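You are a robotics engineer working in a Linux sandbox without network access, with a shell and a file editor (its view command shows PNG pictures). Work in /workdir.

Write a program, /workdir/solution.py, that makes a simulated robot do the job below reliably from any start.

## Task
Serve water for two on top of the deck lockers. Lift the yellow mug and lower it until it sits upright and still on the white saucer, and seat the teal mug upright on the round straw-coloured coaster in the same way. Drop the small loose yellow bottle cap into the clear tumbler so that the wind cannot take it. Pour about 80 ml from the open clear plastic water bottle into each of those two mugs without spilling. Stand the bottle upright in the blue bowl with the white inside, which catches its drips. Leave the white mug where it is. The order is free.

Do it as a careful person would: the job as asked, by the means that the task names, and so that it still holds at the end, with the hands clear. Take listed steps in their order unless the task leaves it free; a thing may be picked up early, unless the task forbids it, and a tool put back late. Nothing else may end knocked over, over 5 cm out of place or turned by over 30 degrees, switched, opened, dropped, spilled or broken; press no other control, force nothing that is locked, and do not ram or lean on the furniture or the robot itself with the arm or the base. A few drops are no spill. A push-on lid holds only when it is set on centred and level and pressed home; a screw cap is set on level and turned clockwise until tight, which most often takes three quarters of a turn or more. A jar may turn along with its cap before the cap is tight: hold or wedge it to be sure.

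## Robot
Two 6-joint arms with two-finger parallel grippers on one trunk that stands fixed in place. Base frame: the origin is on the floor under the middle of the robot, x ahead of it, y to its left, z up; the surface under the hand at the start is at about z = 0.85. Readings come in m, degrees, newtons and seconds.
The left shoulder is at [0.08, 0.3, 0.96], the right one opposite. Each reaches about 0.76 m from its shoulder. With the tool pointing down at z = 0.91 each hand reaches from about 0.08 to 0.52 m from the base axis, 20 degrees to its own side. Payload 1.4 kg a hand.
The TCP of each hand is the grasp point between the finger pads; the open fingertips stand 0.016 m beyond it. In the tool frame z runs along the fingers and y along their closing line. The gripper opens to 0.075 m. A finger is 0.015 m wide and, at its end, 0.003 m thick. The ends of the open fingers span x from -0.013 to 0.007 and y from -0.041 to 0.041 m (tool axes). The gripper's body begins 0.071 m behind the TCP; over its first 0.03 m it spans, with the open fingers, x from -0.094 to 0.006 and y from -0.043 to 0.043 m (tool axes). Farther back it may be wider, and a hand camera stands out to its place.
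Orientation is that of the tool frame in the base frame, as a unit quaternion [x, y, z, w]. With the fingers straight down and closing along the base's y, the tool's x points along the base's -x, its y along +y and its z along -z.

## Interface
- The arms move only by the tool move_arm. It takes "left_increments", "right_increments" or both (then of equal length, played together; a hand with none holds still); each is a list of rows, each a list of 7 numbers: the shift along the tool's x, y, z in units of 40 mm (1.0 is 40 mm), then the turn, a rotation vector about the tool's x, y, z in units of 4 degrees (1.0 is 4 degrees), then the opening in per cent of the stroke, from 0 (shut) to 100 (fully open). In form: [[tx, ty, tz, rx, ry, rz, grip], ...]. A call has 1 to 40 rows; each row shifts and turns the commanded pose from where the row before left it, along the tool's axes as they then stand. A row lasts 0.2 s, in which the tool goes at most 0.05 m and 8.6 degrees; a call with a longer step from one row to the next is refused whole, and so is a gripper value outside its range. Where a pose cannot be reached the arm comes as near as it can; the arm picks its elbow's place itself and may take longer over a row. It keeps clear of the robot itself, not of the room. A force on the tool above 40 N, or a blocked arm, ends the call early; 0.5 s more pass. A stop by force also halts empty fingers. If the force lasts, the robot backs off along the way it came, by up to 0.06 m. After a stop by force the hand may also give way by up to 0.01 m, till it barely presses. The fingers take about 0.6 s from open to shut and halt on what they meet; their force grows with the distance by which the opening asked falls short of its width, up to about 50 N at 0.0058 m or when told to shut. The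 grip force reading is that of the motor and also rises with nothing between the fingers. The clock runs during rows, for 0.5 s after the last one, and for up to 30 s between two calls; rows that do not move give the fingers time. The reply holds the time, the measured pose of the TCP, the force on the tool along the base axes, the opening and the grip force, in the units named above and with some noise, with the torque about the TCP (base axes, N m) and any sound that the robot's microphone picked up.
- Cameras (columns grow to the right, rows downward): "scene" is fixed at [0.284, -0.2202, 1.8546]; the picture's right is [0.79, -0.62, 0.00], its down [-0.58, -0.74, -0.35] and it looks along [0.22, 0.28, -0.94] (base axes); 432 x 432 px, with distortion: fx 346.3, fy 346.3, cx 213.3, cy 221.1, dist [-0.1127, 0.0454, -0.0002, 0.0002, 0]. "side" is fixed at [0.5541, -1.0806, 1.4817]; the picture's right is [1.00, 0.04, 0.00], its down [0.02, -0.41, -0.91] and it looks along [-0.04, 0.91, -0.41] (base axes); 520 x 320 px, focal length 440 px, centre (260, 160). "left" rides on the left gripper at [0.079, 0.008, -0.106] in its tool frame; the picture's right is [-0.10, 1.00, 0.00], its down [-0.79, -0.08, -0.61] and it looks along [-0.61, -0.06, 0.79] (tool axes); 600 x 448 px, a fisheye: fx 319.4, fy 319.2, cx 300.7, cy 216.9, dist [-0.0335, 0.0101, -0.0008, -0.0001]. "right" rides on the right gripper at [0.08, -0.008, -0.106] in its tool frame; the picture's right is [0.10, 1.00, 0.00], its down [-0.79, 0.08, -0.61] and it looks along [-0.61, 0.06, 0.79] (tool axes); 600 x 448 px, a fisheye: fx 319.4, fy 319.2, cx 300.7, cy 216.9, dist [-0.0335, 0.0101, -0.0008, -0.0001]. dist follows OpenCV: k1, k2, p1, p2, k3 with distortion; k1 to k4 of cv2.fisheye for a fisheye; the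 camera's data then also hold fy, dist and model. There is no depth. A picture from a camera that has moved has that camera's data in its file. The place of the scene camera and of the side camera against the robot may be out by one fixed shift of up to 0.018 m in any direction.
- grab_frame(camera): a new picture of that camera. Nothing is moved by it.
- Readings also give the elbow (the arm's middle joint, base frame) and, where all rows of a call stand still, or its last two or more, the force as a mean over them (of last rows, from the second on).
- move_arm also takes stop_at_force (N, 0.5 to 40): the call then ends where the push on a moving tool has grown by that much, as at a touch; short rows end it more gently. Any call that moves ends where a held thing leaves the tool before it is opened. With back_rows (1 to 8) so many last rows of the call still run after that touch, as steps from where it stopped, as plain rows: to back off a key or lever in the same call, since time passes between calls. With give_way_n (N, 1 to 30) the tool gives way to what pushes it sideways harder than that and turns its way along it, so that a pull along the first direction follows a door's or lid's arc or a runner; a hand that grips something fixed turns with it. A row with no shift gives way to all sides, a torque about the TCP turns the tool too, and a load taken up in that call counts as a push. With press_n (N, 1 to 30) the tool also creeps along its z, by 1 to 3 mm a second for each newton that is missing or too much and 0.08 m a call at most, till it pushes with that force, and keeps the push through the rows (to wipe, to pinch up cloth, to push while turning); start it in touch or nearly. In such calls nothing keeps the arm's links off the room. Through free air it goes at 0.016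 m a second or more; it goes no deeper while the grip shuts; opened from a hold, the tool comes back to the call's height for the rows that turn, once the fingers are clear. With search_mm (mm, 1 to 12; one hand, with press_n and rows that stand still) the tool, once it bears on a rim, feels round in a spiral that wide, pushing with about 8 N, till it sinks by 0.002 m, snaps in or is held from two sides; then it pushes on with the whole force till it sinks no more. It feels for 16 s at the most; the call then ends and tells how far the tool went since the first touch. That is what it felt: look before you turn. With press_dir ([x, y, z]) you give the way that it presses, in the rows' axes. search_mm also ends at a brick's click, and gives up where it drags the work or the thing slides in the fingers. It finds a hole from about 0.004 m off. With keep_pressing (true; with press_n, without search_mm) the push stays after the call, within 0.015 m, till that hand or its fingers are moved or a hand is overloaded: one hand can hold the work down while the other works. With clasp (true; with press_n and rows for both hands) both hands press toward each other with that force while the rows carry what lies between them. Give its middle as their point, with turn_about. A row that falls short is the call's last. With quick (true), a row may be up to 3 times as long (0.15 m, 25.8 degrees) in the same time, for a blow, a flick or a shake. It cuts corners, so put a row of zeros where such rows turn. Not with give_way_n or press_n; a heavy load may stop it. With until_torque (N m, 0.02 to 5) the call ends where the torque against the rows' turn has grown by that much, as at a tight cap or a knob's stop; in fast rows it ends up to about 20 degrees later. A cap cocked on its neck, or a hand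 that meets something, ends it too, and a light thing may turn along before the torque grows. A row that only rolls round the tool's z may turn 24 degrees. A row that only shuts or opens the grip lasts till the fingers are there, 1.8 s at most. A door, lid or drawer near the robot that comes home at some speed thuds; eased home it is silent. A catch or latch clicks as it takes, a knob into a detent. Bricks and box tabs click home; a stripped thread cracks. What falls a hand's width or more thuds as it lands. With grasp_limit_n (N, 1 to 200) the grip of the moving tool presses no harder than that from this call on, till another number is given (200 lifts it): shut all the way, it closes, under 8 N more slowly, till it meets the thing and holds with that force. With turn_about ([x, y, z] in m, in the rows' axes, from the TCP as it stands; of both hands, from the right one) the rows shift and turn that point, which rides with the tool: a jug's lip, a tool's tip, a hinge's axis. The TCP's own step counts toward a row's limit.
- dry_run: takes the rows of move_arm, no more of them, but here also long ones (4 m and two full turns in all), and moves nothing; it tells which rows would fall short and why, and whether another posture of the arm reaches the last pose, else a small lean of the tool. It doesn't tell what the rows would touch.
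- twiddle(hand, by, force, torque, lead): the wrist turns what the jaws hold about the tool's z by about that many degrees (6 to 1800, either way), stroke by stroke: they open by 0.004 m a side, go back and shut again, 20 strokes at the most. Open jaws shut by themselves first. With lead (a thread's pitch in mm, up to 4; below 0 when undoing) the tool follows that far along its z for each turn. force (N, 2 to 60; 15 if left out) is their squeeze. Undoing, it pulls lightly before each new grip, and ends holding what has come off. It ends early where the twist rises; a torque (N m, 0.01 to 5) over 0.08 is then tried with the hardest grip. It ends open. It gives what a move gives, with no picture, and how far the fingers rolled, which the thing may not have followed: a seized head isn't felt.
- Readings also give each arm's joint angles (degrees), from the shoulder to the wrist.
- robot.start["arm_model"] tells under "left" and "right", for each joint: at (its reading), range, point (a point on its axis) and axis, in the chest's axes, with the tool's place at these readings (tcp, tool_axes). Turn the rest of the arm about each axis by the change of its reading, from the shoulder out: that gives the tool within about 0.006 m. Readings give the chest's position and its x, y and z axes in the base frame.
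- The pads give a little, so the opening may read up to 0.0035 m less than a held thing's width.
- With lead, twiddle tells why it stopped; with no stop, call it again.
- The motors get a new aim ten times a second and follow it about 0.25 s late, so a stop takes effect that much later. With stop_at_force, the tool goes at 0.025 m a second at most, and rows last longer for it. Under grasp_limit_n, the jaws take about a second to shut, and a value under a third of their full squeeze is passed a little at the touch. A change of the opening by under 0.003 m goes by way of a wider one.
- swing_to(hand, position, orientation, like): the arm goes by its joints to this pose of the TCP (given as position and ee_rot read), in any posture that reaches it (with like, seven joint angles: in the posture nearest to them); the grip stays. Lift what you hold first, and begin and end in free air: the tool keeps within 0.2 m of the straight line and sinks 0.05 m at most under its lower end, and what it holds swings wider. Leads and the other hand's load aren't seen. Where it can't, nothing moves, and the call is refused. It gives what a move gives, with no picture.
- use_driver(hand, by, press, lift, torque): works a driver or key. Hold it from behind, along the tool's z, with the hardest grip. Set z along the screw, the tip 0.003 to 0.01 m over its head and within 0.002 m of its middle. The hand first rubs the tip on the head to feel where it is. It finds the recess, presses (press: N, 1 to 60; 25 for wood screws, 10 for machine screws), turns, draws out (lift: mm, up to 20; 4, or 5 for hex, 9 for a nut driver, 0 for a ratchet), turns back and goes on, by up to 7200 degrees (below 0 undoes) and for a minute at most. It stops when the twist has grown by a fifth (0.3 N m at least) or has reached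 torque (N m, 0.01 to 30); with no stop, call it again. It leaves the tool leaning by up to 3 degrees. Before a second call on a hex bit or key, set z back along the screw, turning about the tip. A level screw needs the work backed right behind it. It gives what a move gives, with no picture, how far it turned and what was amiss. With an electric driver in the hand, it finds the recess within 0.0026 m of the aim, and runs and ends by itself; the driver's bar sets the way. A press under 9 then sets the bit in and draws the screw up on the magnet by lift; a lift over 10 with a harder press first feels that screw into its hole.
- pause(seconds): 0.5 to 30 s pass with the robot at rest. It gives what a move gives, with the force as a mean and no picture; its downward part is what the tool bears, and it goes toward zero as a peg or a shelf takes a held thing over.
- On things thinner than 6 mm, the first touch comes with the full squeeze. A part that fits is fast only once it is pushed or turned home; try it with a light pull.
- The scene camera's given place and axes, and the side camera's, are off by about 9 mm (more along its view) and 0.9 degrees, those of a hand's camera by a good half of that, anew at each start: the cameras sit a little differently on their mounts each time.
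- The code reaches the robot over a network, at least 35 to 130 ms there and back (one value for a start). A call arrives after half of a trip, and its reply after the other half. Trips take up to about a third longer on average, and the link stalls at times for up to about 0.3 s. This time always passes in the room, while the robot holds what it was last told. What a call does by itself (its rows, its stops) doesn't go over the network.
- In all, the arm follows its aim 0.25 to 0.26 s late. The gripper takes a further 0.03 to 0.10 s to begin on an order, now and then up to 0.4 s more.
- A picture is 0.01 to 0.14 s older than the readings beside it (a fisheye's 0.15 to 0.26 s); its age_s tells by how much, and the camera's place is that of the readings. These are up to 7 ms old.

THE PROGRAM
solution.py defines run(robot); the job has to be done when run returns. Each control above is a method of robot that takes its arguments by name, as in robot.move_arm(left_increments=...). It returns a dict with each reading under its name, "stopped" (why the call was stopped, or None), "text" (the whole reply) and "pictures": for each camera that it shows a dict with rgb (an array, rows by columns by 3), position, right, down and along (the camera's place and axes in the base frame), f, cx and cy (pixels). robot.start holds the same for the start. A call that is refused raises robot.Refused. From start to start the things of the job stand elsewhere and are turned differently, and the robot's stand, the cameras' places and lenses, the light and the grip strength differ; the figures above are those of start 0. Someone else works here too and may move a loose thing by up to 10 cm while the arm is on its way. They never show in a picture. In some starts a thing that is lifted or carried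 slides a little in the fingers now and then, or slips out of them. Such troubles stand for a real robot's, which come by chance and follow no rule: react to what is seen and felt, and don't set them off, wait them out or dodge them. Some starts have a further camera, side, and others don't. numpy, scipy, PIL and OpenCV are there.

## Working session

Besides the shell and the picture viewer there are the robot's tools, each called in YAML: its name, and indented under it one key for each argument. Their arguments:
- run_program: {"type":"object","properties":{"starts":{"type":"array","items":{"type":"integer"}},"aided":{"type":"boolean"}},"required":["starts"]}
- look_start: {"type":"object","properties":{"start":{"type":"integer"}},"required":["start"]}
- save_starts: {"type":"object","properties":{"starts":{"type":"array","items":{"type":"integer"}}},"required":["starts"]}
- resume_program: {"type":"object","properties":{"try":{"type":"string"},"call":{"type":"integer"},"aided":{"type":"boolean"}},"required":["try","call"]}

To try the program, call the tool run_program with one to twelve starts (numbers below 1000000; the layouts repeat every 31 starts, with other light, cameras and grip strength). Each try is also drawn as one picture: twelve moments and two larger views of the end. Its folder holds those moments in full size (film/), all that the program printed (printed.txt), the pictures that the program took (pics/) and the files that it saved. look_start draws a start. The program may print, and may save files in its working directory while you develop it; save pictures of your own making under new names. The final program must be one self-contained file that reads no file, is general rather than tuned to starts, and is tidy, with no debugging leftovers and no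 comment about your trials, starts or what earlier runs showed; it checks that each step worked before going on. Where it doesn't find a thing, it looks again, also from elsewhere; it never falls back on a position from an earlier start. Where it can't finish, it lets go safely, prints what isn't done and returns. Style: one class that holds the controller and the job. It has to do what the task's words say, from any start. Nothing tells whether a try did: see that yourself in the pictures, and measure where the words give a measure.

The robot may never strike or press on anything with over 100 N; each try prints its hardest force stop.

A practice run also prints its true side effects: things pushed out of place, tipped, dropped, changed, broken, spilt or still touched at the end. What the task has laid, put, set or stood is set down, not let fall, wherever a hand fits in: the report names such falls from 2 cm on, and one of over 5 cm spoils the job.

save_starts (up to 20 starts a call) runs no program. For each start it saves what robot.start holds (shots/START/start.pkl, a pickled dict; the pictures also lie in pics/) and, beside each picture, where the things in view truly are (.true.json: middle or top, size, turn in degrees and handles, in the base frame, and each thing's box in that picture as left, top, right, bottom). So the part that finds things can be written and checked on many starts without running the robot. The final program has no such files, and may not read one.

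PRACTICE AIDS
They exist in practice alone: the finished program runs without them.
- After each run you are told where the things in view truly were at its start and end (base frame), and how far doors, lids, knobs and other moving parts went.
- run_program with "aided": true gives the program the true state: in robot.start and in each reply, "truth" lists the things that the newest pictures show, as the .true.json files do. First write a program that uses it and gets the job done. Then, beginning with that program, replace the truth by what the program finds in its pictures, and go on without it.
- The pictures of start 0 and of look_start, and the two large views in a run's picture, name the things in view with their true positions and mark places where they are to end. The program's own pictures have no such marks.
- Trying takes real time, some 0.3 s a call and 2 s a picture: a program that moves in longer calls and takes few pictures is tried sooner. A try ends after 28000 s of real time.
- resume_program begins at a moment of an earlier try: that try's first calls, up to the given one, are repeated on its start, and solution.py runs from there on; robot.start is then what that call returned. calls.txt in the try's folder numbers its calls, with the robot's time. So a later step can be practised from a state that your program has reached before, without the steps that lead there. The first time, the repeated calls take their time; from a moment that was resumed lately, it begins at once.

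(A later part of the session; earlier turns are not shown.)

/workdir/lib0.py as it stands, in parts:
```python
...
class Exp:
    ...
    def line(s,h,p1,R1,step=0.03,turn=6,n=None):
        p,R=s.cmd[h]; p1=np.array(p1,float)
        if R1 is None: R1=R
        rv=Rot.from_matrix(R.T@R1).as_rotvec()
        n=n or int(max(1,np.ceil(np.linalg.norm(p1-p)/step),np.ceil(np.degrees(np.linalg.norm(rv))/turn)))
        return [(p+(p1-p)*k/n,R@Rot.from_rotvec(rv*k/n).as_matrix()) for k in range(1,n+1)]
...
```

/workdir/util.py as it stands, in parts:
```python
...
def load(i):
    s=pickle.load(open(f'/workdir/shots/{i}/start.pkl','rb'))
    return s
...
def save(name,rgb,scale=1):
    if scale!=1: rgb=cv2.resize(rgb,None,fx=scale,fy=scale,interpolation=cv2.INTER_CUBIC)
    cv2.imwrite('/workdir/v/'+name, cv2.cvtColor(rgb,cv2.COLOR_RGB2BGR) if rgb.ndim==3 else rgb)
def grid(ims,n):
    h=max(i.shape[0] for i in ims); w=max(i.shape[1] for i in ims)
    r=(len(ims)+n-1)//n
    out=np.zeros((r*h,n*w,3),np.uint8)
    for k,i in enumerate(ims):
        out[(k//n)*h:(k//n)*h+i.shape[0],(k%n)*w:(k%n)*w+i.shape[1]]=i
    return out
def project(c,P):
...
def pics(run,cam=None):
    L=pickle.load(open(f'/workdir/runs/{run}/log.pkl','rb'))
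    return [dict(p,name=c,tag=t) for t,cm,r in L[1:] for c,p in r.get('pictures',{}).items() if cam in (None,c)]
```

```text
jmove left t 57.4 real 4.5 err [2.7 1.9 1.4] [-0.1 -0.1  0.6] F [3.4, 0.7, 1.7] T [-0.04, -0.01, 0.01] w 0.075 0.0 None []
jmove right t 61.7 real 4.2 err [-3.  -1.   5.9] [ 0.4 -0.4  0.3] F [0.7, 0.0, 3.6] T [-0.03, 0.11, 0.05] w 0.0748 0.1 None []
still right t 62.6 real 0.8 err [-3.  -0.8  5.7] [ 0.4 -0.4  0.5] F [-0.4, 0.1, 0.7] T [-0.06, 0.08, 0.01] w 0.0748 0.1 None []
hand left real 2.5
move right t 64.7 real 1.6 err [-1.4 -0.9  3.4] [ 0.2 -0.2  0.1] F [-0.6, -0.2, 0.2] T [0.01, 0.0, 0.0] w 0.0045 0.1 None []
hand left real 1.5
move right t 66.7 real 1.7 err [-1.4 -0.7  3.6] [ 0.3 -0.3 -0. ] F [-0.5, -1.3, 0.4] T [0.01, 0.0, 0.01] w 0.0749 0.1 None []
jmove right t 69.9 real 3.3 err [ 3.3  1.8 -3.9] [-0.6  0.6 -0.2] F [2.6, 1.1, 1.8] T [-0.05, 0.07, -0.02] w 0.0749 0.1 None []
still right t 70.8 real 1.1 err [ 3.3  1.8 -3.9] [-0.6  0.6 -0.2] F [2.9, 0.9, 1.8] T [-0.04, 0.04, -0.05] w 0.0749 0.2 None []
hand left real 1.5
move right t 72.9 real 1.5 err [ 2.9  1.7 -3.5] [-0.5  0.6 -0.3] F [2.6, 1.5, 1.5] T [-0.05, 0.01, 0.0] w 0.0035 0.2 None []
hand left real 2.0
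move right t 74.9 real 1.5 err [ 2.5  2.  -3.1] [-0.6  0.5 -0.3] F [2.2, 0.4, 2.0] T [-0.07, 0.04, -0.05] w 0.0749 0.1 None []
jmove right t 80.8 real 5.6 err [-0.6 -0.7 -1.6] [0.1 0.4 0. ] F [-4.4, -4.8, -4.1] T [0.11, -0.06, 0.06] w 0.0749 0.2 None []
still right t 81.8 real 1.1 err [-0.6 -0.7 -1.4] [0.1 0.4 0.1] F [-2.9, -2.7, -2.8] T [0.01, -0.02, 0.07] w 0.0749 0.1 None []
hand left real 1.6
move right t 83.8 real 1.6 err [-0.1 -0.8 -0.8] [0.3 0.3 0.2] F [-2.2, -3.0, -3.1] T [0.03, 0.02, -0.01] w 0.0032 0.1 None []
hand left real 1.6
move right t 85.8 real 1.5 err [-0.3 -0.8  0.4] [0.1 0.  0.2] F [-0.1, -1.1, -0.1] T [0.01, 0.03, 0.0] w 0.0749 0.1 None []
jmove right t 89.9 real 3.8 err [-1.4  1.2  0.6] [ 0.1 -0.7 -0.2] F [-2.9, -0.2, -1.3] T [-0.01, -0.09, -0.11] w 0.0749 0.0 None []
still right t 90.8 real 1.1 err [-1.3  1.2  0.7] [-0.  -0.6 -0.2] F [-3.9, 0.2, -3.2] T [-0.03, -0.09, -0.1] w 0.0749 0.0 None []
hand left real 1.5
move right t 92.8 real 1.7 err [-1.5  1.4  0.8] [ 0.1 -0.5 -0.2] F [-2.3, -1.0, -2.5] T [-0.03, -0.07, -0.02] w 0.0029 0.1 None []
hand left real 1.5
move right t 94.9 real 1.6 err [-1.3  1.1  1. ] [ 0.1 -0.5 -0.2] F [-3.4, -0.8, -2.1] T [0.02, -0.08, -0.05] w 0.0752 0.0 None []

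start 24: the program ran to its end; ended at 53 s after 48 calls; force stops 0; side effects: none; picture: runs/007_start24/film.png
truly, at the start (base frame, m): mug middle [0.445, 0.044, 0.894], turned -50.0 degrees; woven coaster middle [0.63, -0.047, 0.852], turned -118.0 degrees; lid middle [0.45, 0.363, 0.856], turned 0.0 degrees; deck tumbler middle [0.437, 0.244, 0.896], turned 134.0 degrees; mug middle [0.589, 0.353, 0.894], turned 0.0 degrees; saucer middle [0.637, 0.206, 0.86], turned 102.0 degrees; picnic water bottle middle [0.45, -0.091, 0.956], turned -76.0 degrees; bowl middle [0.472, -0.243, 0.879], turned -36.0 degrees; mug middle [0.719, -0.327, 0.894], turned 0.0 degrees; towel locker door middle [0.369, 0.255, 0.47], turned to 0.0 degrees (shut 0.0, open 95.0); deck cloth middle [0.581, -0.621, 0.853]; game locker door middle [0.369, -0.195, 0.47], turned to 0.0 degrees (shut 0.0, open 95.0)
truly, at the end (base frame, m): mug middle [0.445, 0.044, 0.894], turned -50.0 degrees; woven coaster middle [0.63, -0.047, 0.852], turned -118.0 degrees; lid middle [0.45, 0.363, 0.856], turned 0.0 degrees; deck tumbler middle [0.512, 0.238, 0.896], turned 129.0 degrees; mug middle [0.589, 0.353, 0.894], turned 0.0 degrees; saucer middle [0.637, 0.206, 0.86], turned 102.0 degrees; picnic water bottle middle [0.45, -0.091, 0.956], turned -76.0 degrees; bowl middle [0.472, -0.243, 0.879], turned -36.0 degrees; picnic mat middle [0.579, 0.629, 0.852]; deck cloth middle [0.581, -0.621, 0.853]
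truly, parts that move: towel locker door turns from 0 (shut) to 95 (open) degrees: 0 at the start, 0 to 0 on the way, 0 at the end; game locker door turns from 0 (shut) to 95 (open) degrees: 0 at the start, 0 to 0 on the way, 0 at the end
e []
still left t 25.0 real 1.1 err [-3.8 -1.9 -0.2] [ 0.4  0.4 -0.1] F [-4.2, -1.6, -4.0] T [0.06, 0.05, 0.0] w 0.075 0.1 None []
view left real 1.9
jmove left t 26.9 real 2.3 err [0.2723 1.0568 3.1   ] [ 0.1 -0.3  0.6] F [-9.4, 1.7, -7.8] T [-0.01, -0.06, 0.11] w 0.075 0.0 None []
still left t 27.6 real 0.9 err [-0.2277  0.0568  3.3   ] [-0.  -0.4  0.5] F [-5.1, 1.0, -5.0] T [-0.02, -0.01, 0.05] w 0.075 0.0 None []
view left real 4.5
snap scene real 1.3
jmove left t 30.4 real 3.3 err [ 1.9898 -1.     -3.    ] [0.  0.7 0.4] F [6.2, -4.2, 6.5] T [0.03, 0.05, 0.04] w 0.075 0.1 None []
still left t 31.1 real 1.0 err [ 1.7898 -1.3    -3.3   ] [0.  0.7 0.4] F [3.8, -2.0, 3.6] T [-0.03, 0.02, 0.03] w 0.075 0.0 None []
view left real 3.1
jmove left t 34.4 real 3.5 err [ 1.3271 -1.1456 -2.1   ] [ 0.   0.3 -0.5] F [2.0, 3.0, 4.6] T [-0.04, 0.04, -0.02] w 0.075 0.1 None []
still left t 35.2 real 1.3 err [ 0.9271 -0.8456 -2.1   ] [ 0.   0.3 -0.5] F [1.2, 2.6, 2.5] T [-0.06, 0.07, -0.01] w 0.075 0.1 None []
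park left real 4.0
jmove right t 37.5 real 2.5 err [ 0.6577 -0.3945 -0.9   ] [ 0.4 -0.2  0.2] F [-1.8, -1.6, -1.6] T [0.04, -0.06, 0.06] w 0.0747 0.1 None []
still right t 38.3 real 0.9 err [ 0.5577 -0.1945 -0.9   ] [ 0.3 -0.3 -0. ] F [-2.3, -1.8, -3.4] T [0.04, -0.05, 0.06] w 0.0747 0.2 None []
view right real 5.6
jmove right t 41.7 real 3.8 err [-1.1  0.2 -0.9] [-0.4  0.2  0.3] F [5.3, 0.4, 5.6] T [-0.12, 0.1, 0.01] w 0.0747 0.0 None []
still right t 42.5 real 1.1 err [-1.   0.2 -1. ] [-0.4  0.2  0.3] F [0.8, 0.8, 0.7] T [-0.06, 0.06, 0.02] w 0.0747 0.0 None []
view right real 3.5
jmove right t 44.4 real 2.2 err [ 1.5723 -0.5568  1.7   ] [ 0.2 -0.1 -0.7] F [0.9, -1.3, -0.4] T [0.01, -0.02, -0.02] w 0.0747 0.0 None []
still right t 45.2 real 0.9 err [ 1.6723 -0.7568  1.6   ] [ 0.2 -0.1 -0.7] F [-3.4, -1.1, -2.4] T [-0.01, 0.0, 0.02] w 0.0747 0.0 None []
view right real 2.1
snap scene real 0.9
jmove right t 47.9 real 3.2 err [ 2.0898  0.5    -2.    ] [ 0.2  0.7 -0.5] F [-0.1, 0.0, -1.3] T [0.08, 0.02, 0.0] w 0.0747 0.1 None []
still right t 48.7 real 0.9 err [ 1.8898  0.3    -2.1   ] [ 0.1  0.5 -0.4] F [1.6, -0.9, 0.1] T [0.08, 0.04, 0.01] w 0.0747 0.1 None []
view right real 2.9
jmove right t 52.0 real 3.8 err [ 0.5271 -1.4544 -1.    ] [0.2 0.4 0. ] F [1.5, -2.5, 3.2] T [0.02, 0.03, 0.02] w 0.0747 0.1 None []
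still right t 52.7 real 1.6 err [ 0.2271 -1.2544 -0.8   ] [ 0.2  0.5 -0.2] F [1.8, -1.6, 3.0] T [0.0, 0.05, -0.03] w 0.0747 0.2 None []
park right real 3.3

start 27: the program ran to its end; ended at 55 s after 48 calls; force stops 0; side effects: none; picture: runs/007_start27/film.png
truly, at the start (base frame, m): mug middle [0.494, -0.097, 0.894], turned 92.0 degrees; woven coaster middle [0.615, 0.0, 0.852], turned 0.0 degrees; lid middle [0.465, 0.32, 0.856], turned 0.0 degrees; deck tumbler middle [0.481, 0.12, 0.896], turned -88.0 degrees; mug middle [0.612, 0.342, 0.894], turned 35.0 degrees; saucer middle [0.632, 0.164, 0.86], turned 82.0 degrees; picnic water bottle middle [0.629, -0.108, 0.956], turned -122.0 degrees; bowl middle [0.535, -0.293, 0.879], turned 152.0 degrees; mug middle [0.734, -0.37, 0.894], turned 0.0 degrees; deck cloth middle [0.631, -0.621, 0.853]; picnic mat middle [0.629, 0.629, 0.852]; towel locker door middle [0.419, 0.255, 0.47], turned to 0.0 degrees (shut 0.0, open 95.0); game locker door middle [0.419, -0.195, 0.47], turned to 0.0 degrees (shut 0.0, open 95.0)
truly, at the end (base frame, m): mug middle [0.494, -0.097, 0.894], turned 92.0 degrees; woven coaster middle [0.615, 0.0, 0.852], turned 0.0 degrees; lid middle [0.465, 0.32, 0.856], turned 0.0 degrees; deck tumbler middle [0.481, 0.12, 0.896], turned -88.0 degrees; mug middle [0.612, 0.342, 0.894], turned 35.0 degrees; saucer middle [0.632, 0.164, 0.86], turned 82.0 degrees; picnic water bottle middle [0.629, -0.108, 0.956], turned -122.0 degrees; bowl middle [0.535, -0.293, 0.879], turned 152.0 degrees
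truly, parts that move: towel locker door turns from 0 (shut) to 95 (open) degrees: 0 at the start, 0 to 0 on the way, 0 at the end; game locker door turns from 0 (shut) to 95 (open) degrees: 0 at the start, 0 to 0 on the way, 0 at the end
ne []
still left t 26.1 real 1.0 err [-2.  -0.6 -0.3] [ 0.1  0.4 -0.3] F [-4.4, -0.5, -3.7] T [0.04, 0.01, 0.0] w 0.0751 0.1 None []
view left real 1.8
jmove left t 28.1 real 2.0 err [0.7723 2.3568 3.3   ] [-0.1 -0.5  0.4] F [-1.4, 1.8, -1.2] T [0.01, 0.01, -0.03] w 0.0751 0.1 None []
still left t 28.9 real 0.9 err [0.7723 2.4568 3.3   ] [-0.1 -0.5  0.4] F [-2.6, 1.9, -3.2] T [0.01, -0.04, 0.02] w 0.0751 0.0 None []
view left real 2.1
snap scene real 0.8
jmove left t 31.6 real 3.0 err [ 3.6898 -0.6    -2.2   ] [-0.3  0.8  0.3] F [2.0, -0.6, 1.3] T [-0.06, 0.03, 0.01] w 0.0751 0.1 None []
still left t 32.4 real 0.8 err [ 3.6898 -0.7    -2.2   ] [-0.2  0.8  0.5] F [2.9, -1.5, 3.0] T [-0.05, 0.01, 0.0] w 0.0751 0.1 None []
view left real 2.3
jmove left t 35.7 real 3.8 err [ 0.6271  0.1544 -1.1   ] [-0.2  0.4 -0.1] F [1.2, 1.0, 2.3] T [0.02, 0.05, -0.01] w 0.0751 0.1 None []
still left t 36.5 real 1.4 err [ 0.4271  0.2544 -1.1   ] [-0.2  0.4 -0.1] F [1.9, 0.2, 1.9] T [-0.01, 0.03, 0.01] w 0.0751 0.1 None []
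park left real 3.4
jmove right t 39.1 real 2.8 err [-1.2423  0.5055  0.9   ] [ 0.3 -0.2 -0.2] F [2.0, 0.7, 3.1] T [-0.02, 0.07, -0.04] w 0.075 0.1 None []
still right t 39.9 real 0.9 err [-1.3423  0.9055  0.8   ] [ 0.3 -0.2 -0.2] F [-0.3, -0.4, 0.4] T [-0.01, -0.02, 0.02] w 0.075 0.0 None []
view right real 5.5
jmove right t 43.4 real 3.9 err [-1.8  0.1  1.5] [-0.1  0.1 -0. ] F [3.6, 0.3, 4.4] T [0.01, 0.1, -0.05] w 0.075 0.1 None []
still right t 44.2 real 1.4 err [-1.6  0.1  1.4] [-0.1  0.1 -0. ] F [1.4, 1.2, 1.0] T [0.0, 0.03, 0.0] w 0.075 0.0 None []
view right real 3.6
jmove right t 46.1 real 2.0 err [ 0.2723 -4.0568  2.9   ] [-0.  -0.3 -0.7] F [-6.4, -1.2, -6.9] T [0.03, -0.02, -0.06] w 0.075 0.0 None []
still right t 46.9 real 1.0 err [ 0.0723 -3.2568  3.1   ] [ 0.2 -0.2 -0.5] F [-5.9, -1.2, -4.7] T [0.03, -0.06, -0.04] w 0.075 0.0 None []
view right real 3.6
snap scene real 1.7
jmove right t 49.7 real 3.1 err [ 2.8898  0.     -2.2   ] [ 0.3  0.7 -0.3] F [6.5, 3.2, 7.0] T [0.02, 0.09, -0.05] w 0.075 0.0 None []
still right t 50.5 real 0.9 err [ 2.8898  0.     -2.4   ] [ 0.3  0.8 -0.3] F [4.0, 0.9, 2.8] T [0.02, 0.05, -0.03] w 0.075 0.0 None []
view right real 3.5
jmove right t 53.8 real 3.5 err [ 0.4271 -1.3544 -0.4   ] [ 0.4  0.2 -0.3] F [3.1, -2.9, 5.2] T [0.03, 0.09, -0.07] w 0.075 0.0 None []
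still right t 54.6 real 1.2 err [ 0.3271 -1.4544 -0.5   ] [ 0.5  0.3 -0.5] F [1.7, -2.8, 3.3] T [0.02, 0.03, -0.06] w 0.075 0.0 None []
park right real 2.7

start 30: the program ran to its end; ended at 56 s after 48 calls; force stops 0; side effects: none; picture: runs/007_start30/film.png
truly, at the start (base frame, m): mug middle [0.458, -0.048, 0.894], turned -94.0 degrees; woven coaster middle [0.672, -0.05, 0.852], turned 111.0 degrees; lid middle [0.474, 0.27, 0.856], turned 0.0 degrees; deck tumbler middle [0.445, 0.176, 0.896], turned 164.0 degrees; mug middle [0.675, 0.264, 0.894], turned -128.0 degrees; saucer middle [0.624, 0.1, 0.86], turned 0.0 degrees; picnic water bottle middle [0.652, -0.191, 0.956], turned 161.0 degrees; bowl middle [0.498, -0.326, 0.879], turned -51.0 degrees; picnic mat middle [0.579, 0.579, 0.852]; game locker door middle [0.369, -0.245, 0.47], turned to 0.0 degrees (shut 0.0, open 95.0); towel locker door middle [0.369, 0.205, 0.47], turned to 0.0 degrees (shut 0.0, open 95.0); mug middle [0.743, -0.42, 0.894], turned 0.0 degrees
truly, at the end (base frame, m): mug middle [0.458, -0.048, 0.894], turned -94.0 degrees; woven coaster middle [0.672, -0.05, 0.852], turned 111.0 degrees; lid middle [0.474, 0.27, 0.856], turned 0.0 degrees; deck tumbler middle [0.445, 0.176, 0.896], turned 164.0 degrees; mug middle [0.675, 0.264, 0.894], turned -128.0 degrees; saucer middle [0.624, 0.1, 0.86], turned 0.0 degrees; picnic water bottle middle [0.652, -0.191, 0.956], turned 161.0 degrees; bowl middle [0.498, -0.326, 0.879], turned -51.0 degrees; picnic mat middle [0.579, 0.579, 0.852]; deck cloth middle [0.581, -0.671, 0.853]
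truly, parts that move: game locker door turns from 0 (shut) to 95 (open) degrees: 0 at the start, 0 to 0 on the way, 0 at the end; towel locker door turns from 0 (shut) to 95 (open) degrees: 0 at the start, 0 to 0 on the way, 0 at the end
left t 26.7 real 3.1 err [-4.3 -1.1 -1. ] [ 0.4  0.5 -0.3] F [-4.9, -1.7, -4.3] T [0.04, 0.07, -0.01] w 0.0751 0.2 None []
view left real 2.7
jmove left t 28.7 real 1.8 err [-0.9277  1.1568  3.3   ] [-0.  -0.3  0.4] F [5.3, -0.7, 5.9] T [0.01, 0.12, 0.05] w 0.0751 0.0 None []
still left t 29.6 real 0.8 err [-1.0277  0.8568  3.1   ] [-0.1 -0.2  0.4] F [1.0, -0.9, 3.0] T [0.01, 0.05, 0.04] w 0.0751 0.1 None []
view left real 2.4
snap scene real 0.8
jmove left t 32.5 real 2.4 err [ 2.8898 -1.5    -1.5   ] [-0.5  0.6  0.4] F [5.1, -2.7, 4.9] T [-0.05, 0.0, -0.05] w 0.0751 0.1 None []
still left t 33.3 real 0.7 err [ 2.7898 -1.6    -1.5   ] [-0.5  0.6  0.4] F [4.2, -1.4, 4.0] T [-0.05, -0.01, 0.01] w 0.0751 0.1 None []
view left real 2.2
jmove left t 36.8 real 3.2 err [-0.5729  0.4544 -0.2   ] [-0.2  0.4  0.1] F [1.7, 1.5, 2.7] T [-0.02, 0.0, 0.03] w 0.0751 0.1 None []
still left t 37.6 real 1.0 err [-0.5729  0.3544 -0.1   ] [-0.2  0.4  0.1] F [2.2, 2.6, 2.3] T [-0.01, 0.0, 0.03] w 0.0751 0.0 None []
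park left real 2.4
jmove right t 40.0 real 2.2 err [1.3577 0.6055 0.    ] [ 0.3 -0.3 -0. ] F [-4.8, -1.1, -7.5] T [0.02, -0.05, 0.05] w 0.0751 0.1 None []
still right t 40.8 real 0.8 err [ 0.6577  0.6055 -0.1   ] [ 0.3 -0.2  0.1] F [-3.0, -0.2, -3.7] T [0.06, -0.03, 0.05] w 0.0751 0.0 None []
view right real 4.2
jmove right t 44.2 real 2.9 err [-3.3  0.4 -0.2] [-0.6  0.4  0.3] F [-8.8, 2.6, -8.5] T [-0.1, 0.0, -0.01] w 0.0751 0.0 None []
still right t 45.1 real 1.0 err [-2.8  0.3 -0.1] [-0.6  0.4  0.3] F [-3.5, 0.7, -4.1] T [-0.08, 0.06, 0.0] w 0.0751 0.1 None []
view right real 2.6
jmove right t 47.2 real 1.9 err [ 1.8723 -1.4568 -0.5   ] [-0.1 -0.3 -0.4] F [7.8, 2.3, 6.6] T [-0.07, 0.11, -0.04] w 0.0751 0.0 None []
still right t 48.0 real 0.8 err [ 1.4723 -0.7568 -1.6   ] [-0.1 -0.  -0.4] F [3.2, 1.3, 2.3] T [-0.05, 0.07, -0.05] w 0.0751 0.1 None []
view right real 1.9
snap scene real 0.9
jmove right t 50.9 real 2.6 err [ 2.8898  0.9    -3.4   ] [ 0.2  0.6 -0.2] F [8.0, 3.8, 7.8] T [0.04, 0.11, 0.0] w 0.0751 0.0 None []
still right t 51.8 real 0.8 err [ 2.1898  0.4    -3.7   ] [ 0.   0.6 -0.2] F [2.1, 0.8, 1.2] T [-0.02, 0.03, -0.04] w 0.0751 0.1 None []
view right real 2.4
jmove right t 55.2 real 3.1 err [-0.9729 -0.0544 -0.7   ] [0.1 0.3 0.1] F [-0.8, 0.0, -1.0] T [-0.02, -0.01, 0.02] w 0.0751 0.0 None []
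still right t 56.0 real 2.9 err [-1.4729 -0.3544 -0.7   ] [ 0.1  0.3 -0. ] F [0.4, -1.9, 2.2] T [0.02, -0.02, -0.02] w 0.0751 0.0 None []
park right real 2.8
```

```bash
ls /workdir/runs
```

```text
003_start0
004_start0
005_start0
006_start0
007_start0
007_start1
007_start12
007_start17
007_start21
007_start24
007_start27
007_start3
007_start30
007_start5
007_start8
007_start9
```

```bash
cd /workdir && python -c "
from util import *
P=[p for p in pics('007_start17','left') if p['tag']=='hand']
save('a.png',grid([P[i]['rgb'][0:300,100:500] for i in (0,2,4,6,3,7)],3),1.6)
ims=[]
for s in (0,1,3,5,8,9,12,17):
    ims+=[p['rgb'] for p in pics('007_start%d'%s) if p['tag']=='sky']
save('b.png',grid(ims,4),.7)"
```

```text
(no output)
```

View /workdir/v/a.png

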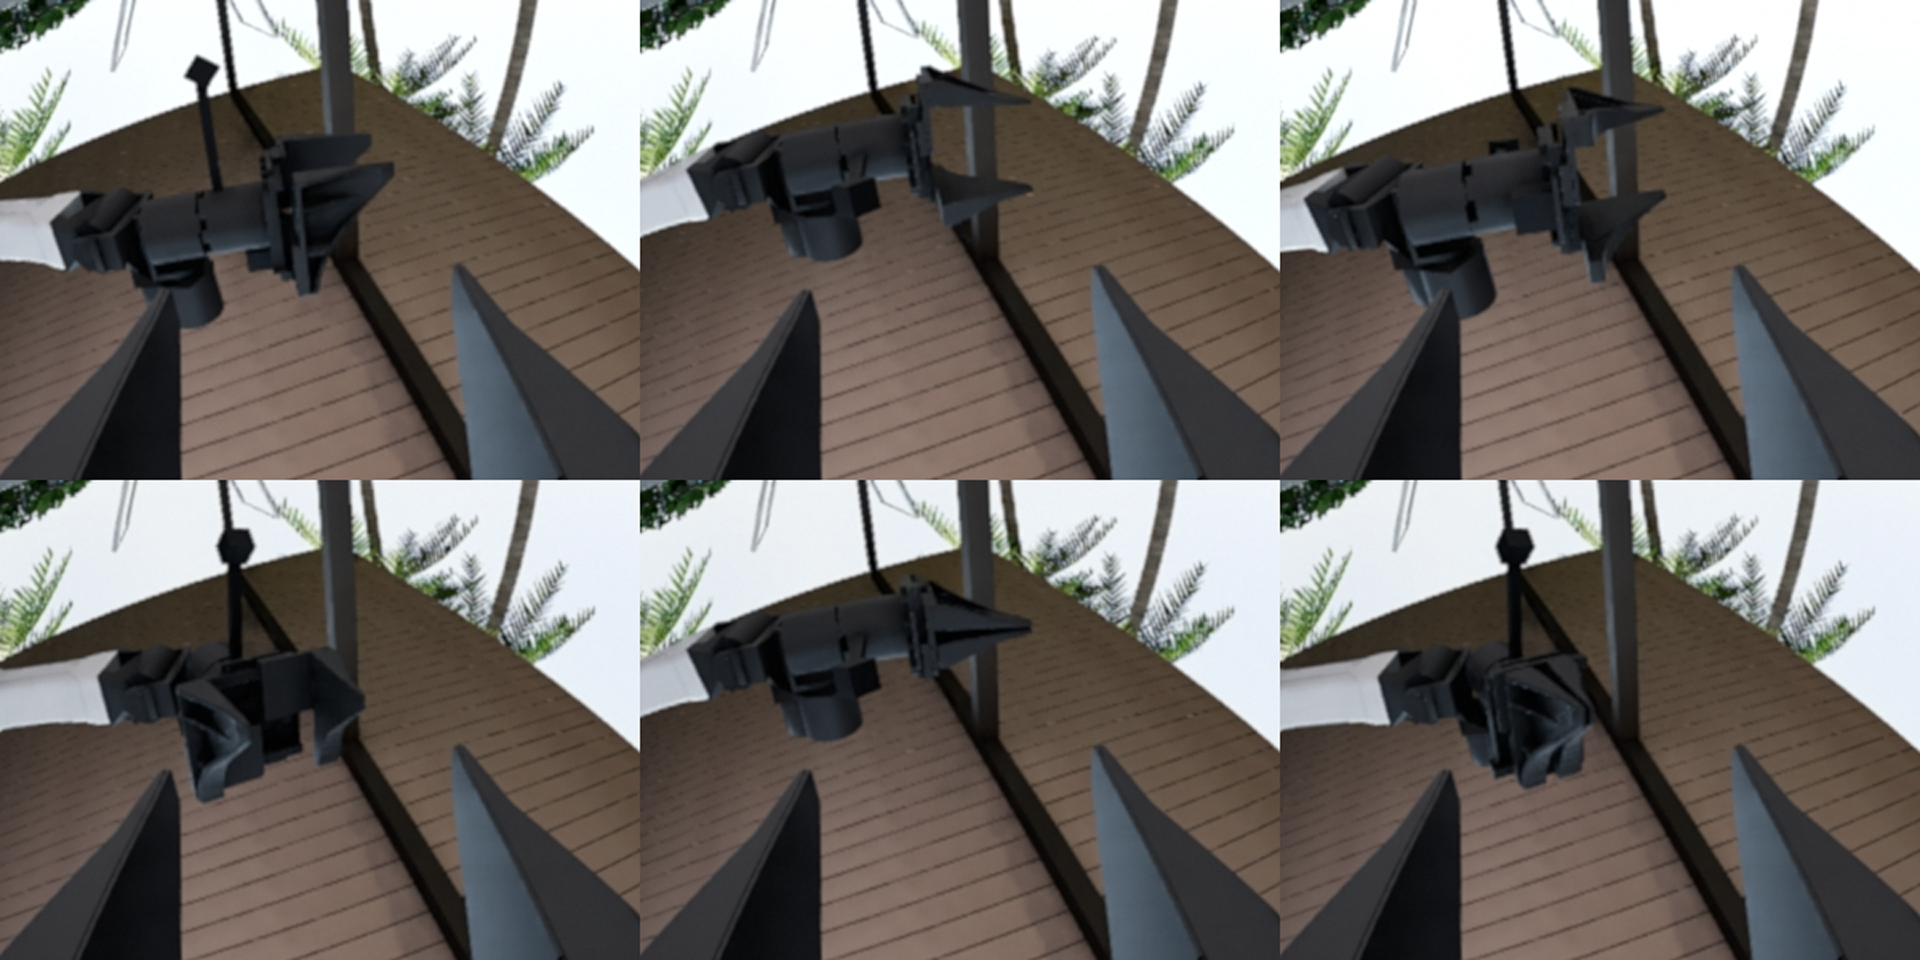

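View /workdir/v/b.png

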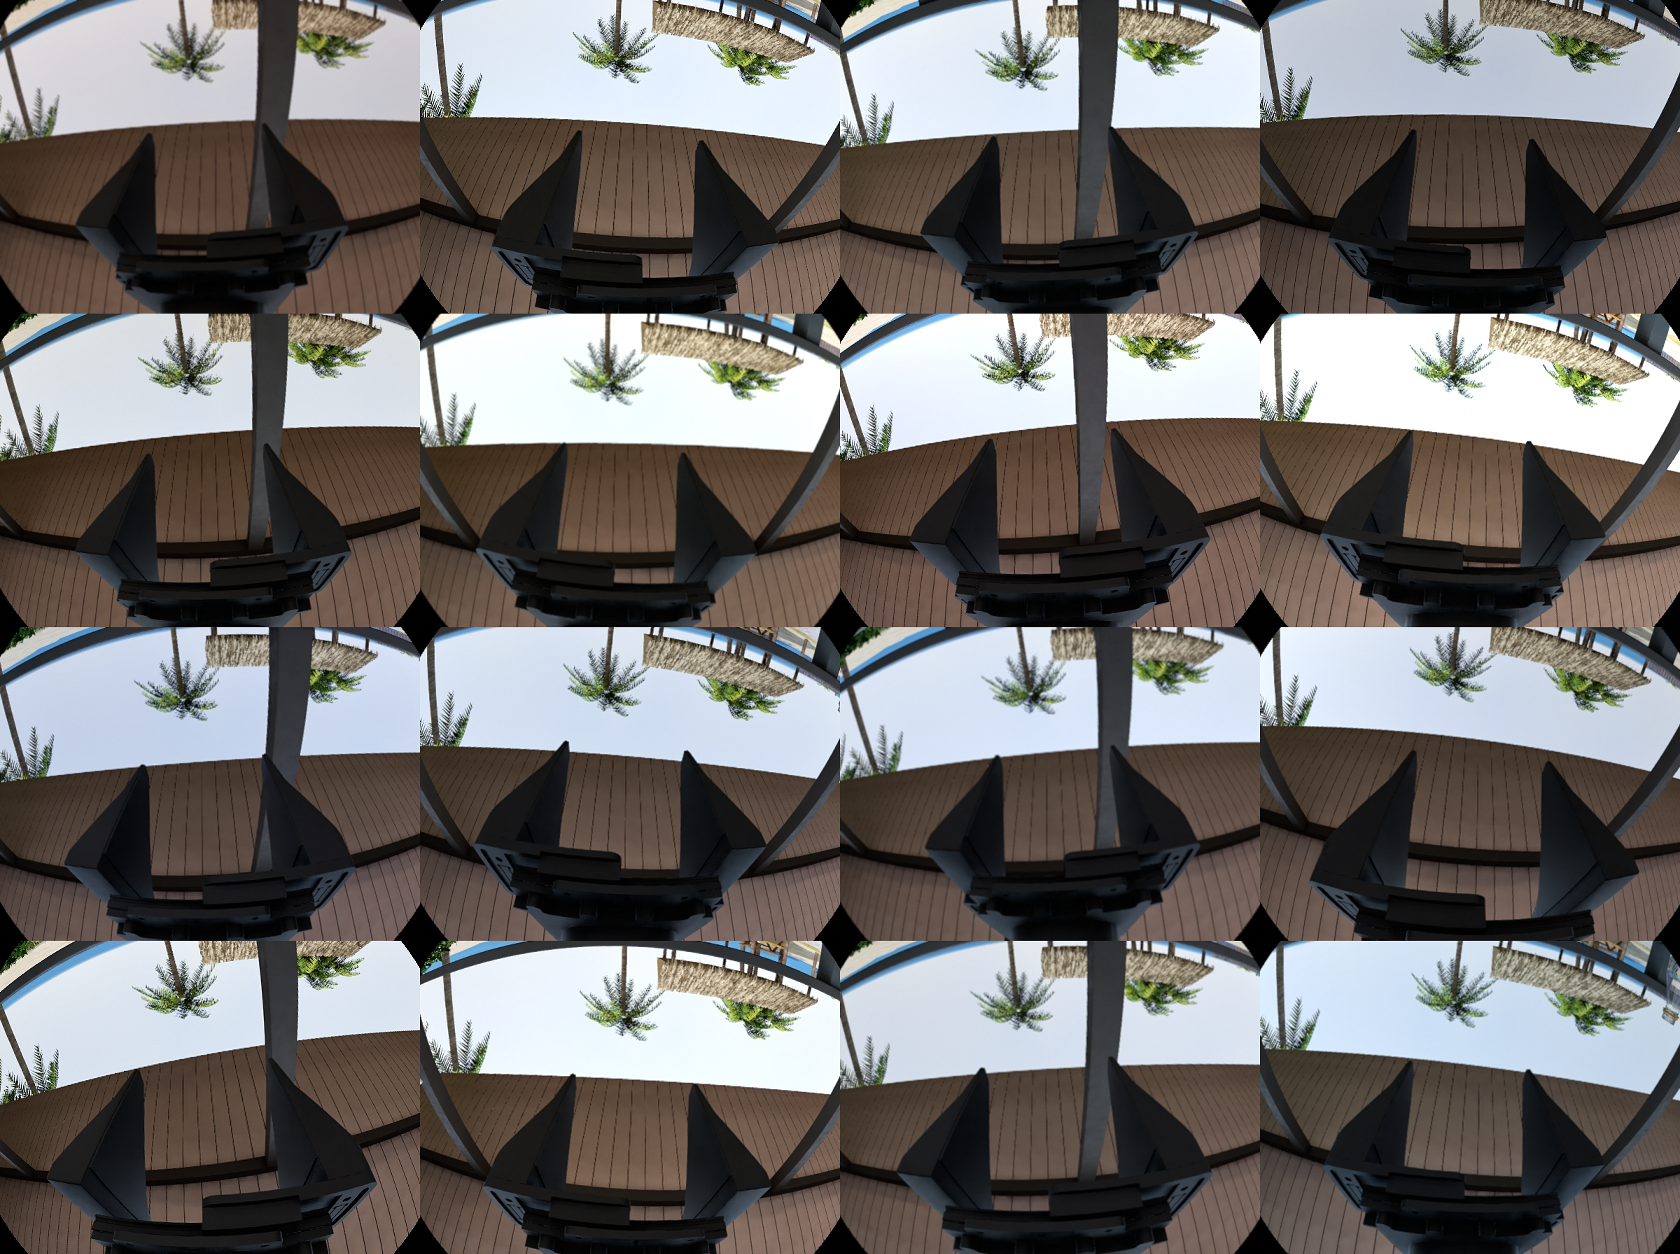

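```bash
cd /workdir && cat > t5.py <<'E'
from util import *
from scipy.spatial.transform import Rotation as Rot
ims=[]
for s in (21,17):
  L=pickle.load(open(f'runs/007_start{s}/log.pkl','rb'));k=0
  for t,cm,r in L[1:]:
    if 'left_position' in r: last=r
    if t=='hand':
        c=r['pictures']['left'];p=np.array(last['right_position']);R=Rot.from_quat(last['right_ee_rot']).as_matrix()
        print(k,R.T@(c['position']-p))
        if k in(1,3):
            a=np.arange(-.26,.05,.00033);b=np.arange(-.12,.11,.00033);A,B=np.meshgrid(a,b)
            P=np.stack([B,0*A+.003,A],-1) if k==1 else np.stack([0*A,B,A],-1)
            uv=project(c,p+P@R.T).astype(np.float32);im=cv2.remap(c['rgb'],uv[...,0],uv[...,1],cv2.INTER_CUBIC)
            im=(255*(im/255.)**.5).astype(np.uint8)
            for x in np.arange(-.26,.05,.02): cv2.line(im,(int((x+.26)/.00033),0),(int((x+.26)/.00033),2000),(255,0,0) if abs(x)<1e-6 else (0,255,0),1)
            for x in np.arange(-.12,.11,.02): cv2.line(im,(0,int((x+.12)/.00033)),(2000,int((x+.12)/.00033)),(255,0,0) if abs(x)<1e-6 else (0,255,0),1)
            ims.append(im)
        k+=1
save('a.png',grid(ims,2))
E
python t5.py
```

```text
0 [ 0.17453747  0.39801654 -0.07345333]
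1 [ 0.17103202  0.39853986 -0.07705504]
2 [ 0.39737307 -0.16128124 -0.08134321]
3 [ 0.39692141 -0.16255865 -0.08173941]
4 [-0.39777968  0.16774809 -0.07620687]
5 [-0.39749274  0.16968497 -0.07637447]
6 [0.16778577 0.1068954  0.27200664]
7 [0.16861188 0.10630172 0.27153889]
0 [ 0.17260987  0.40080801 -0.0749127 ]
1 [ 0.17213248  0.40098856 -0.07893562]
2 [ 0.39933816 -0.16281547 -0.08180032]
3 [ 0.39857286 -0.1646769  -0.0817648 ]
4 [-0.40148245  0.16912724 -0.07798383]
5 [-0.40078433  0.16846706 -0.08055406]
6 [0.16839746 0.10904299 0.27359134]
7 [0.16846711 0.1080807  0.27395271]
```

View /workdir/v/a.png

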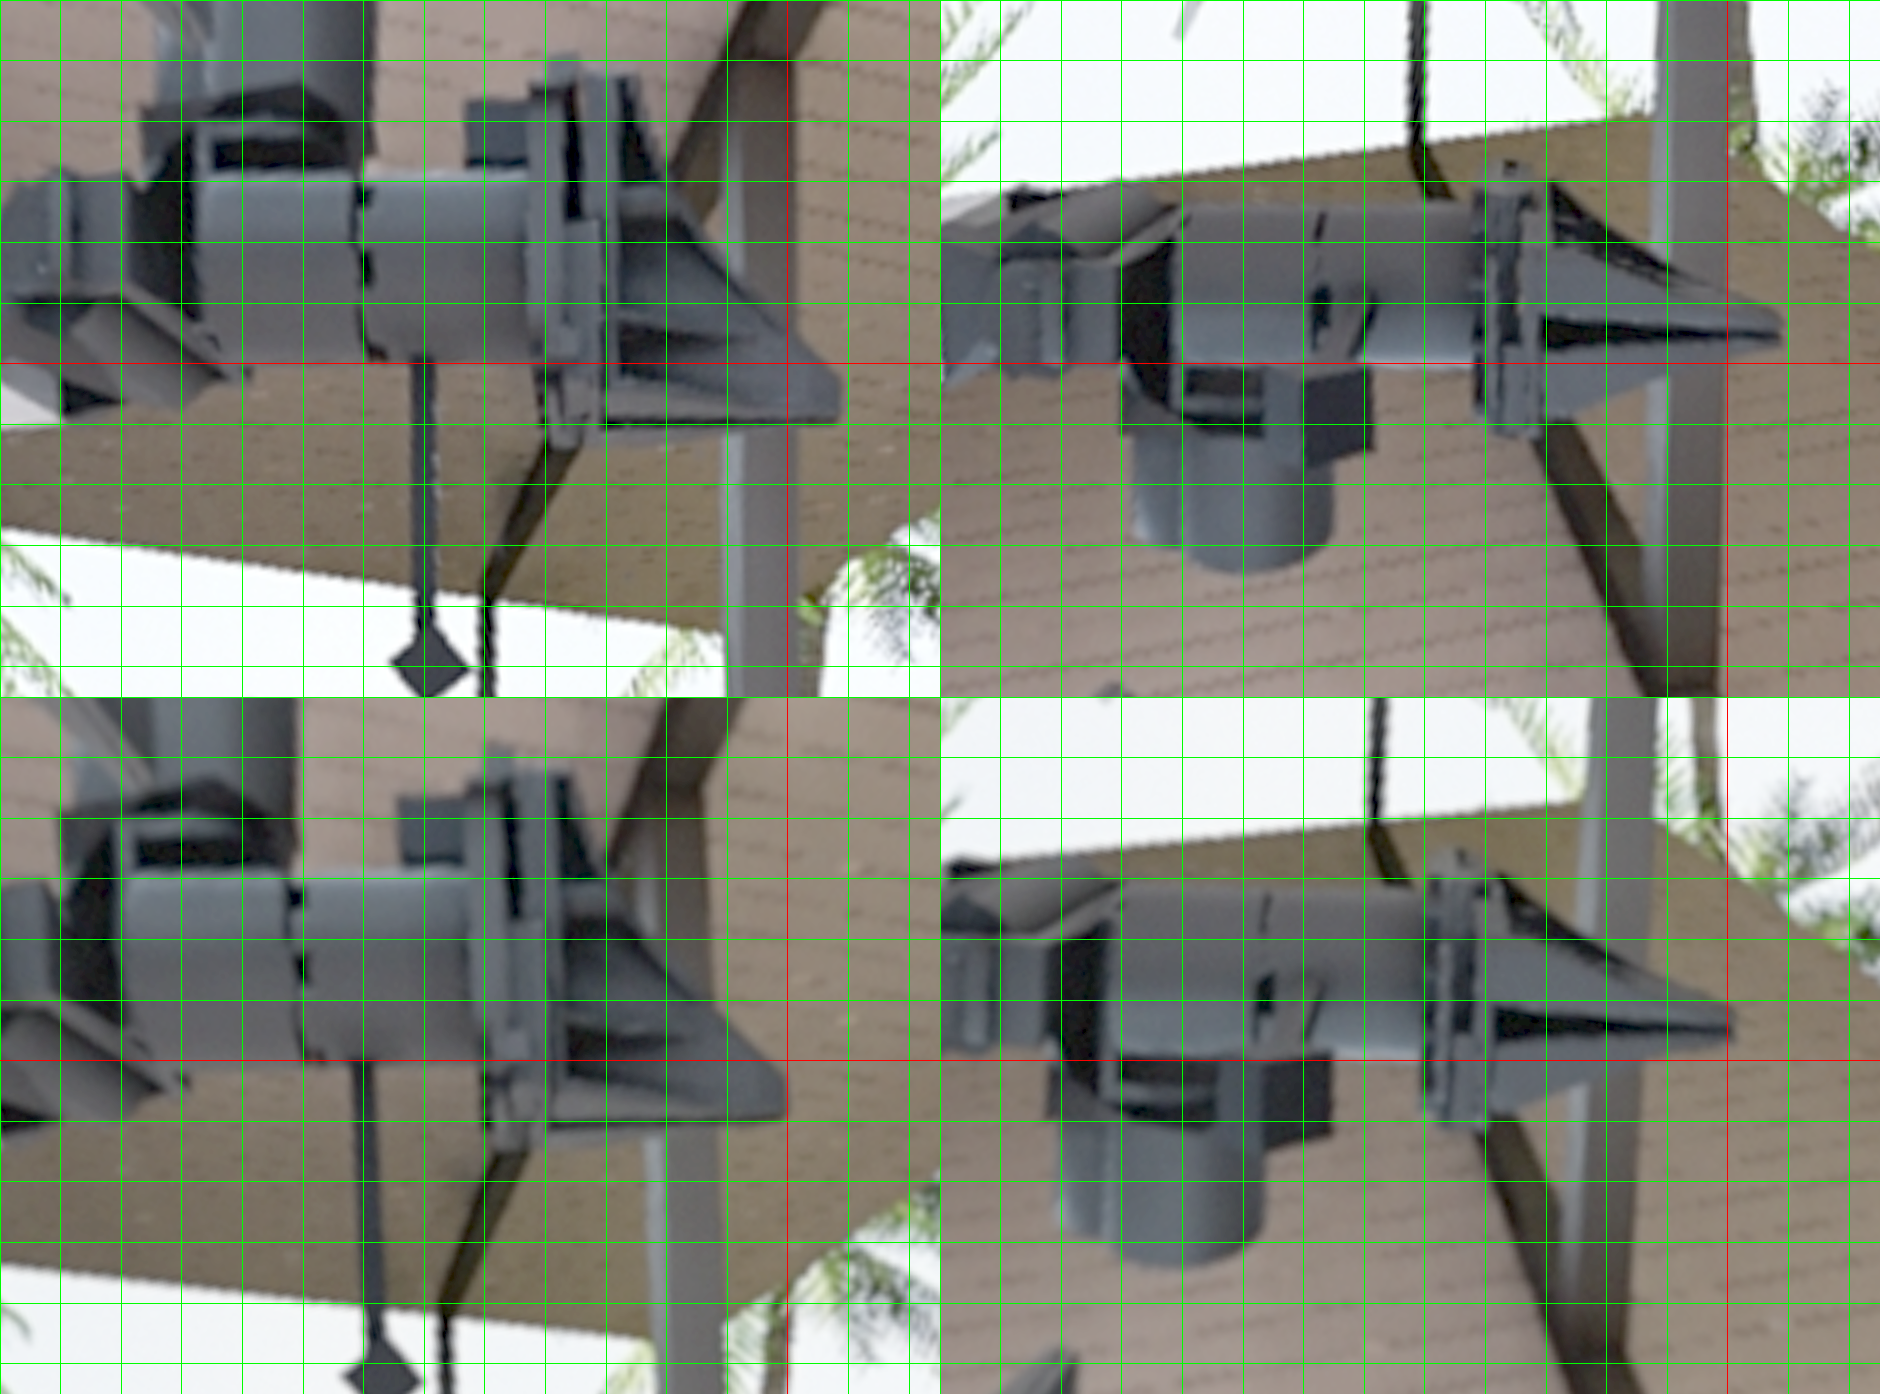

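```bash
cd /workdir && python -c "
from util import *
ims=[]
for s in (8,27):
    P=pics('007_start%d'%s)
    ims+=[p['rgb'] for p in P if p['tag']=='view']+[p['rgb'] for p in P if p['tag']=='park'][:4]
save('b.png',grid(ims,4),.8)"
```

```text
(no output)
```

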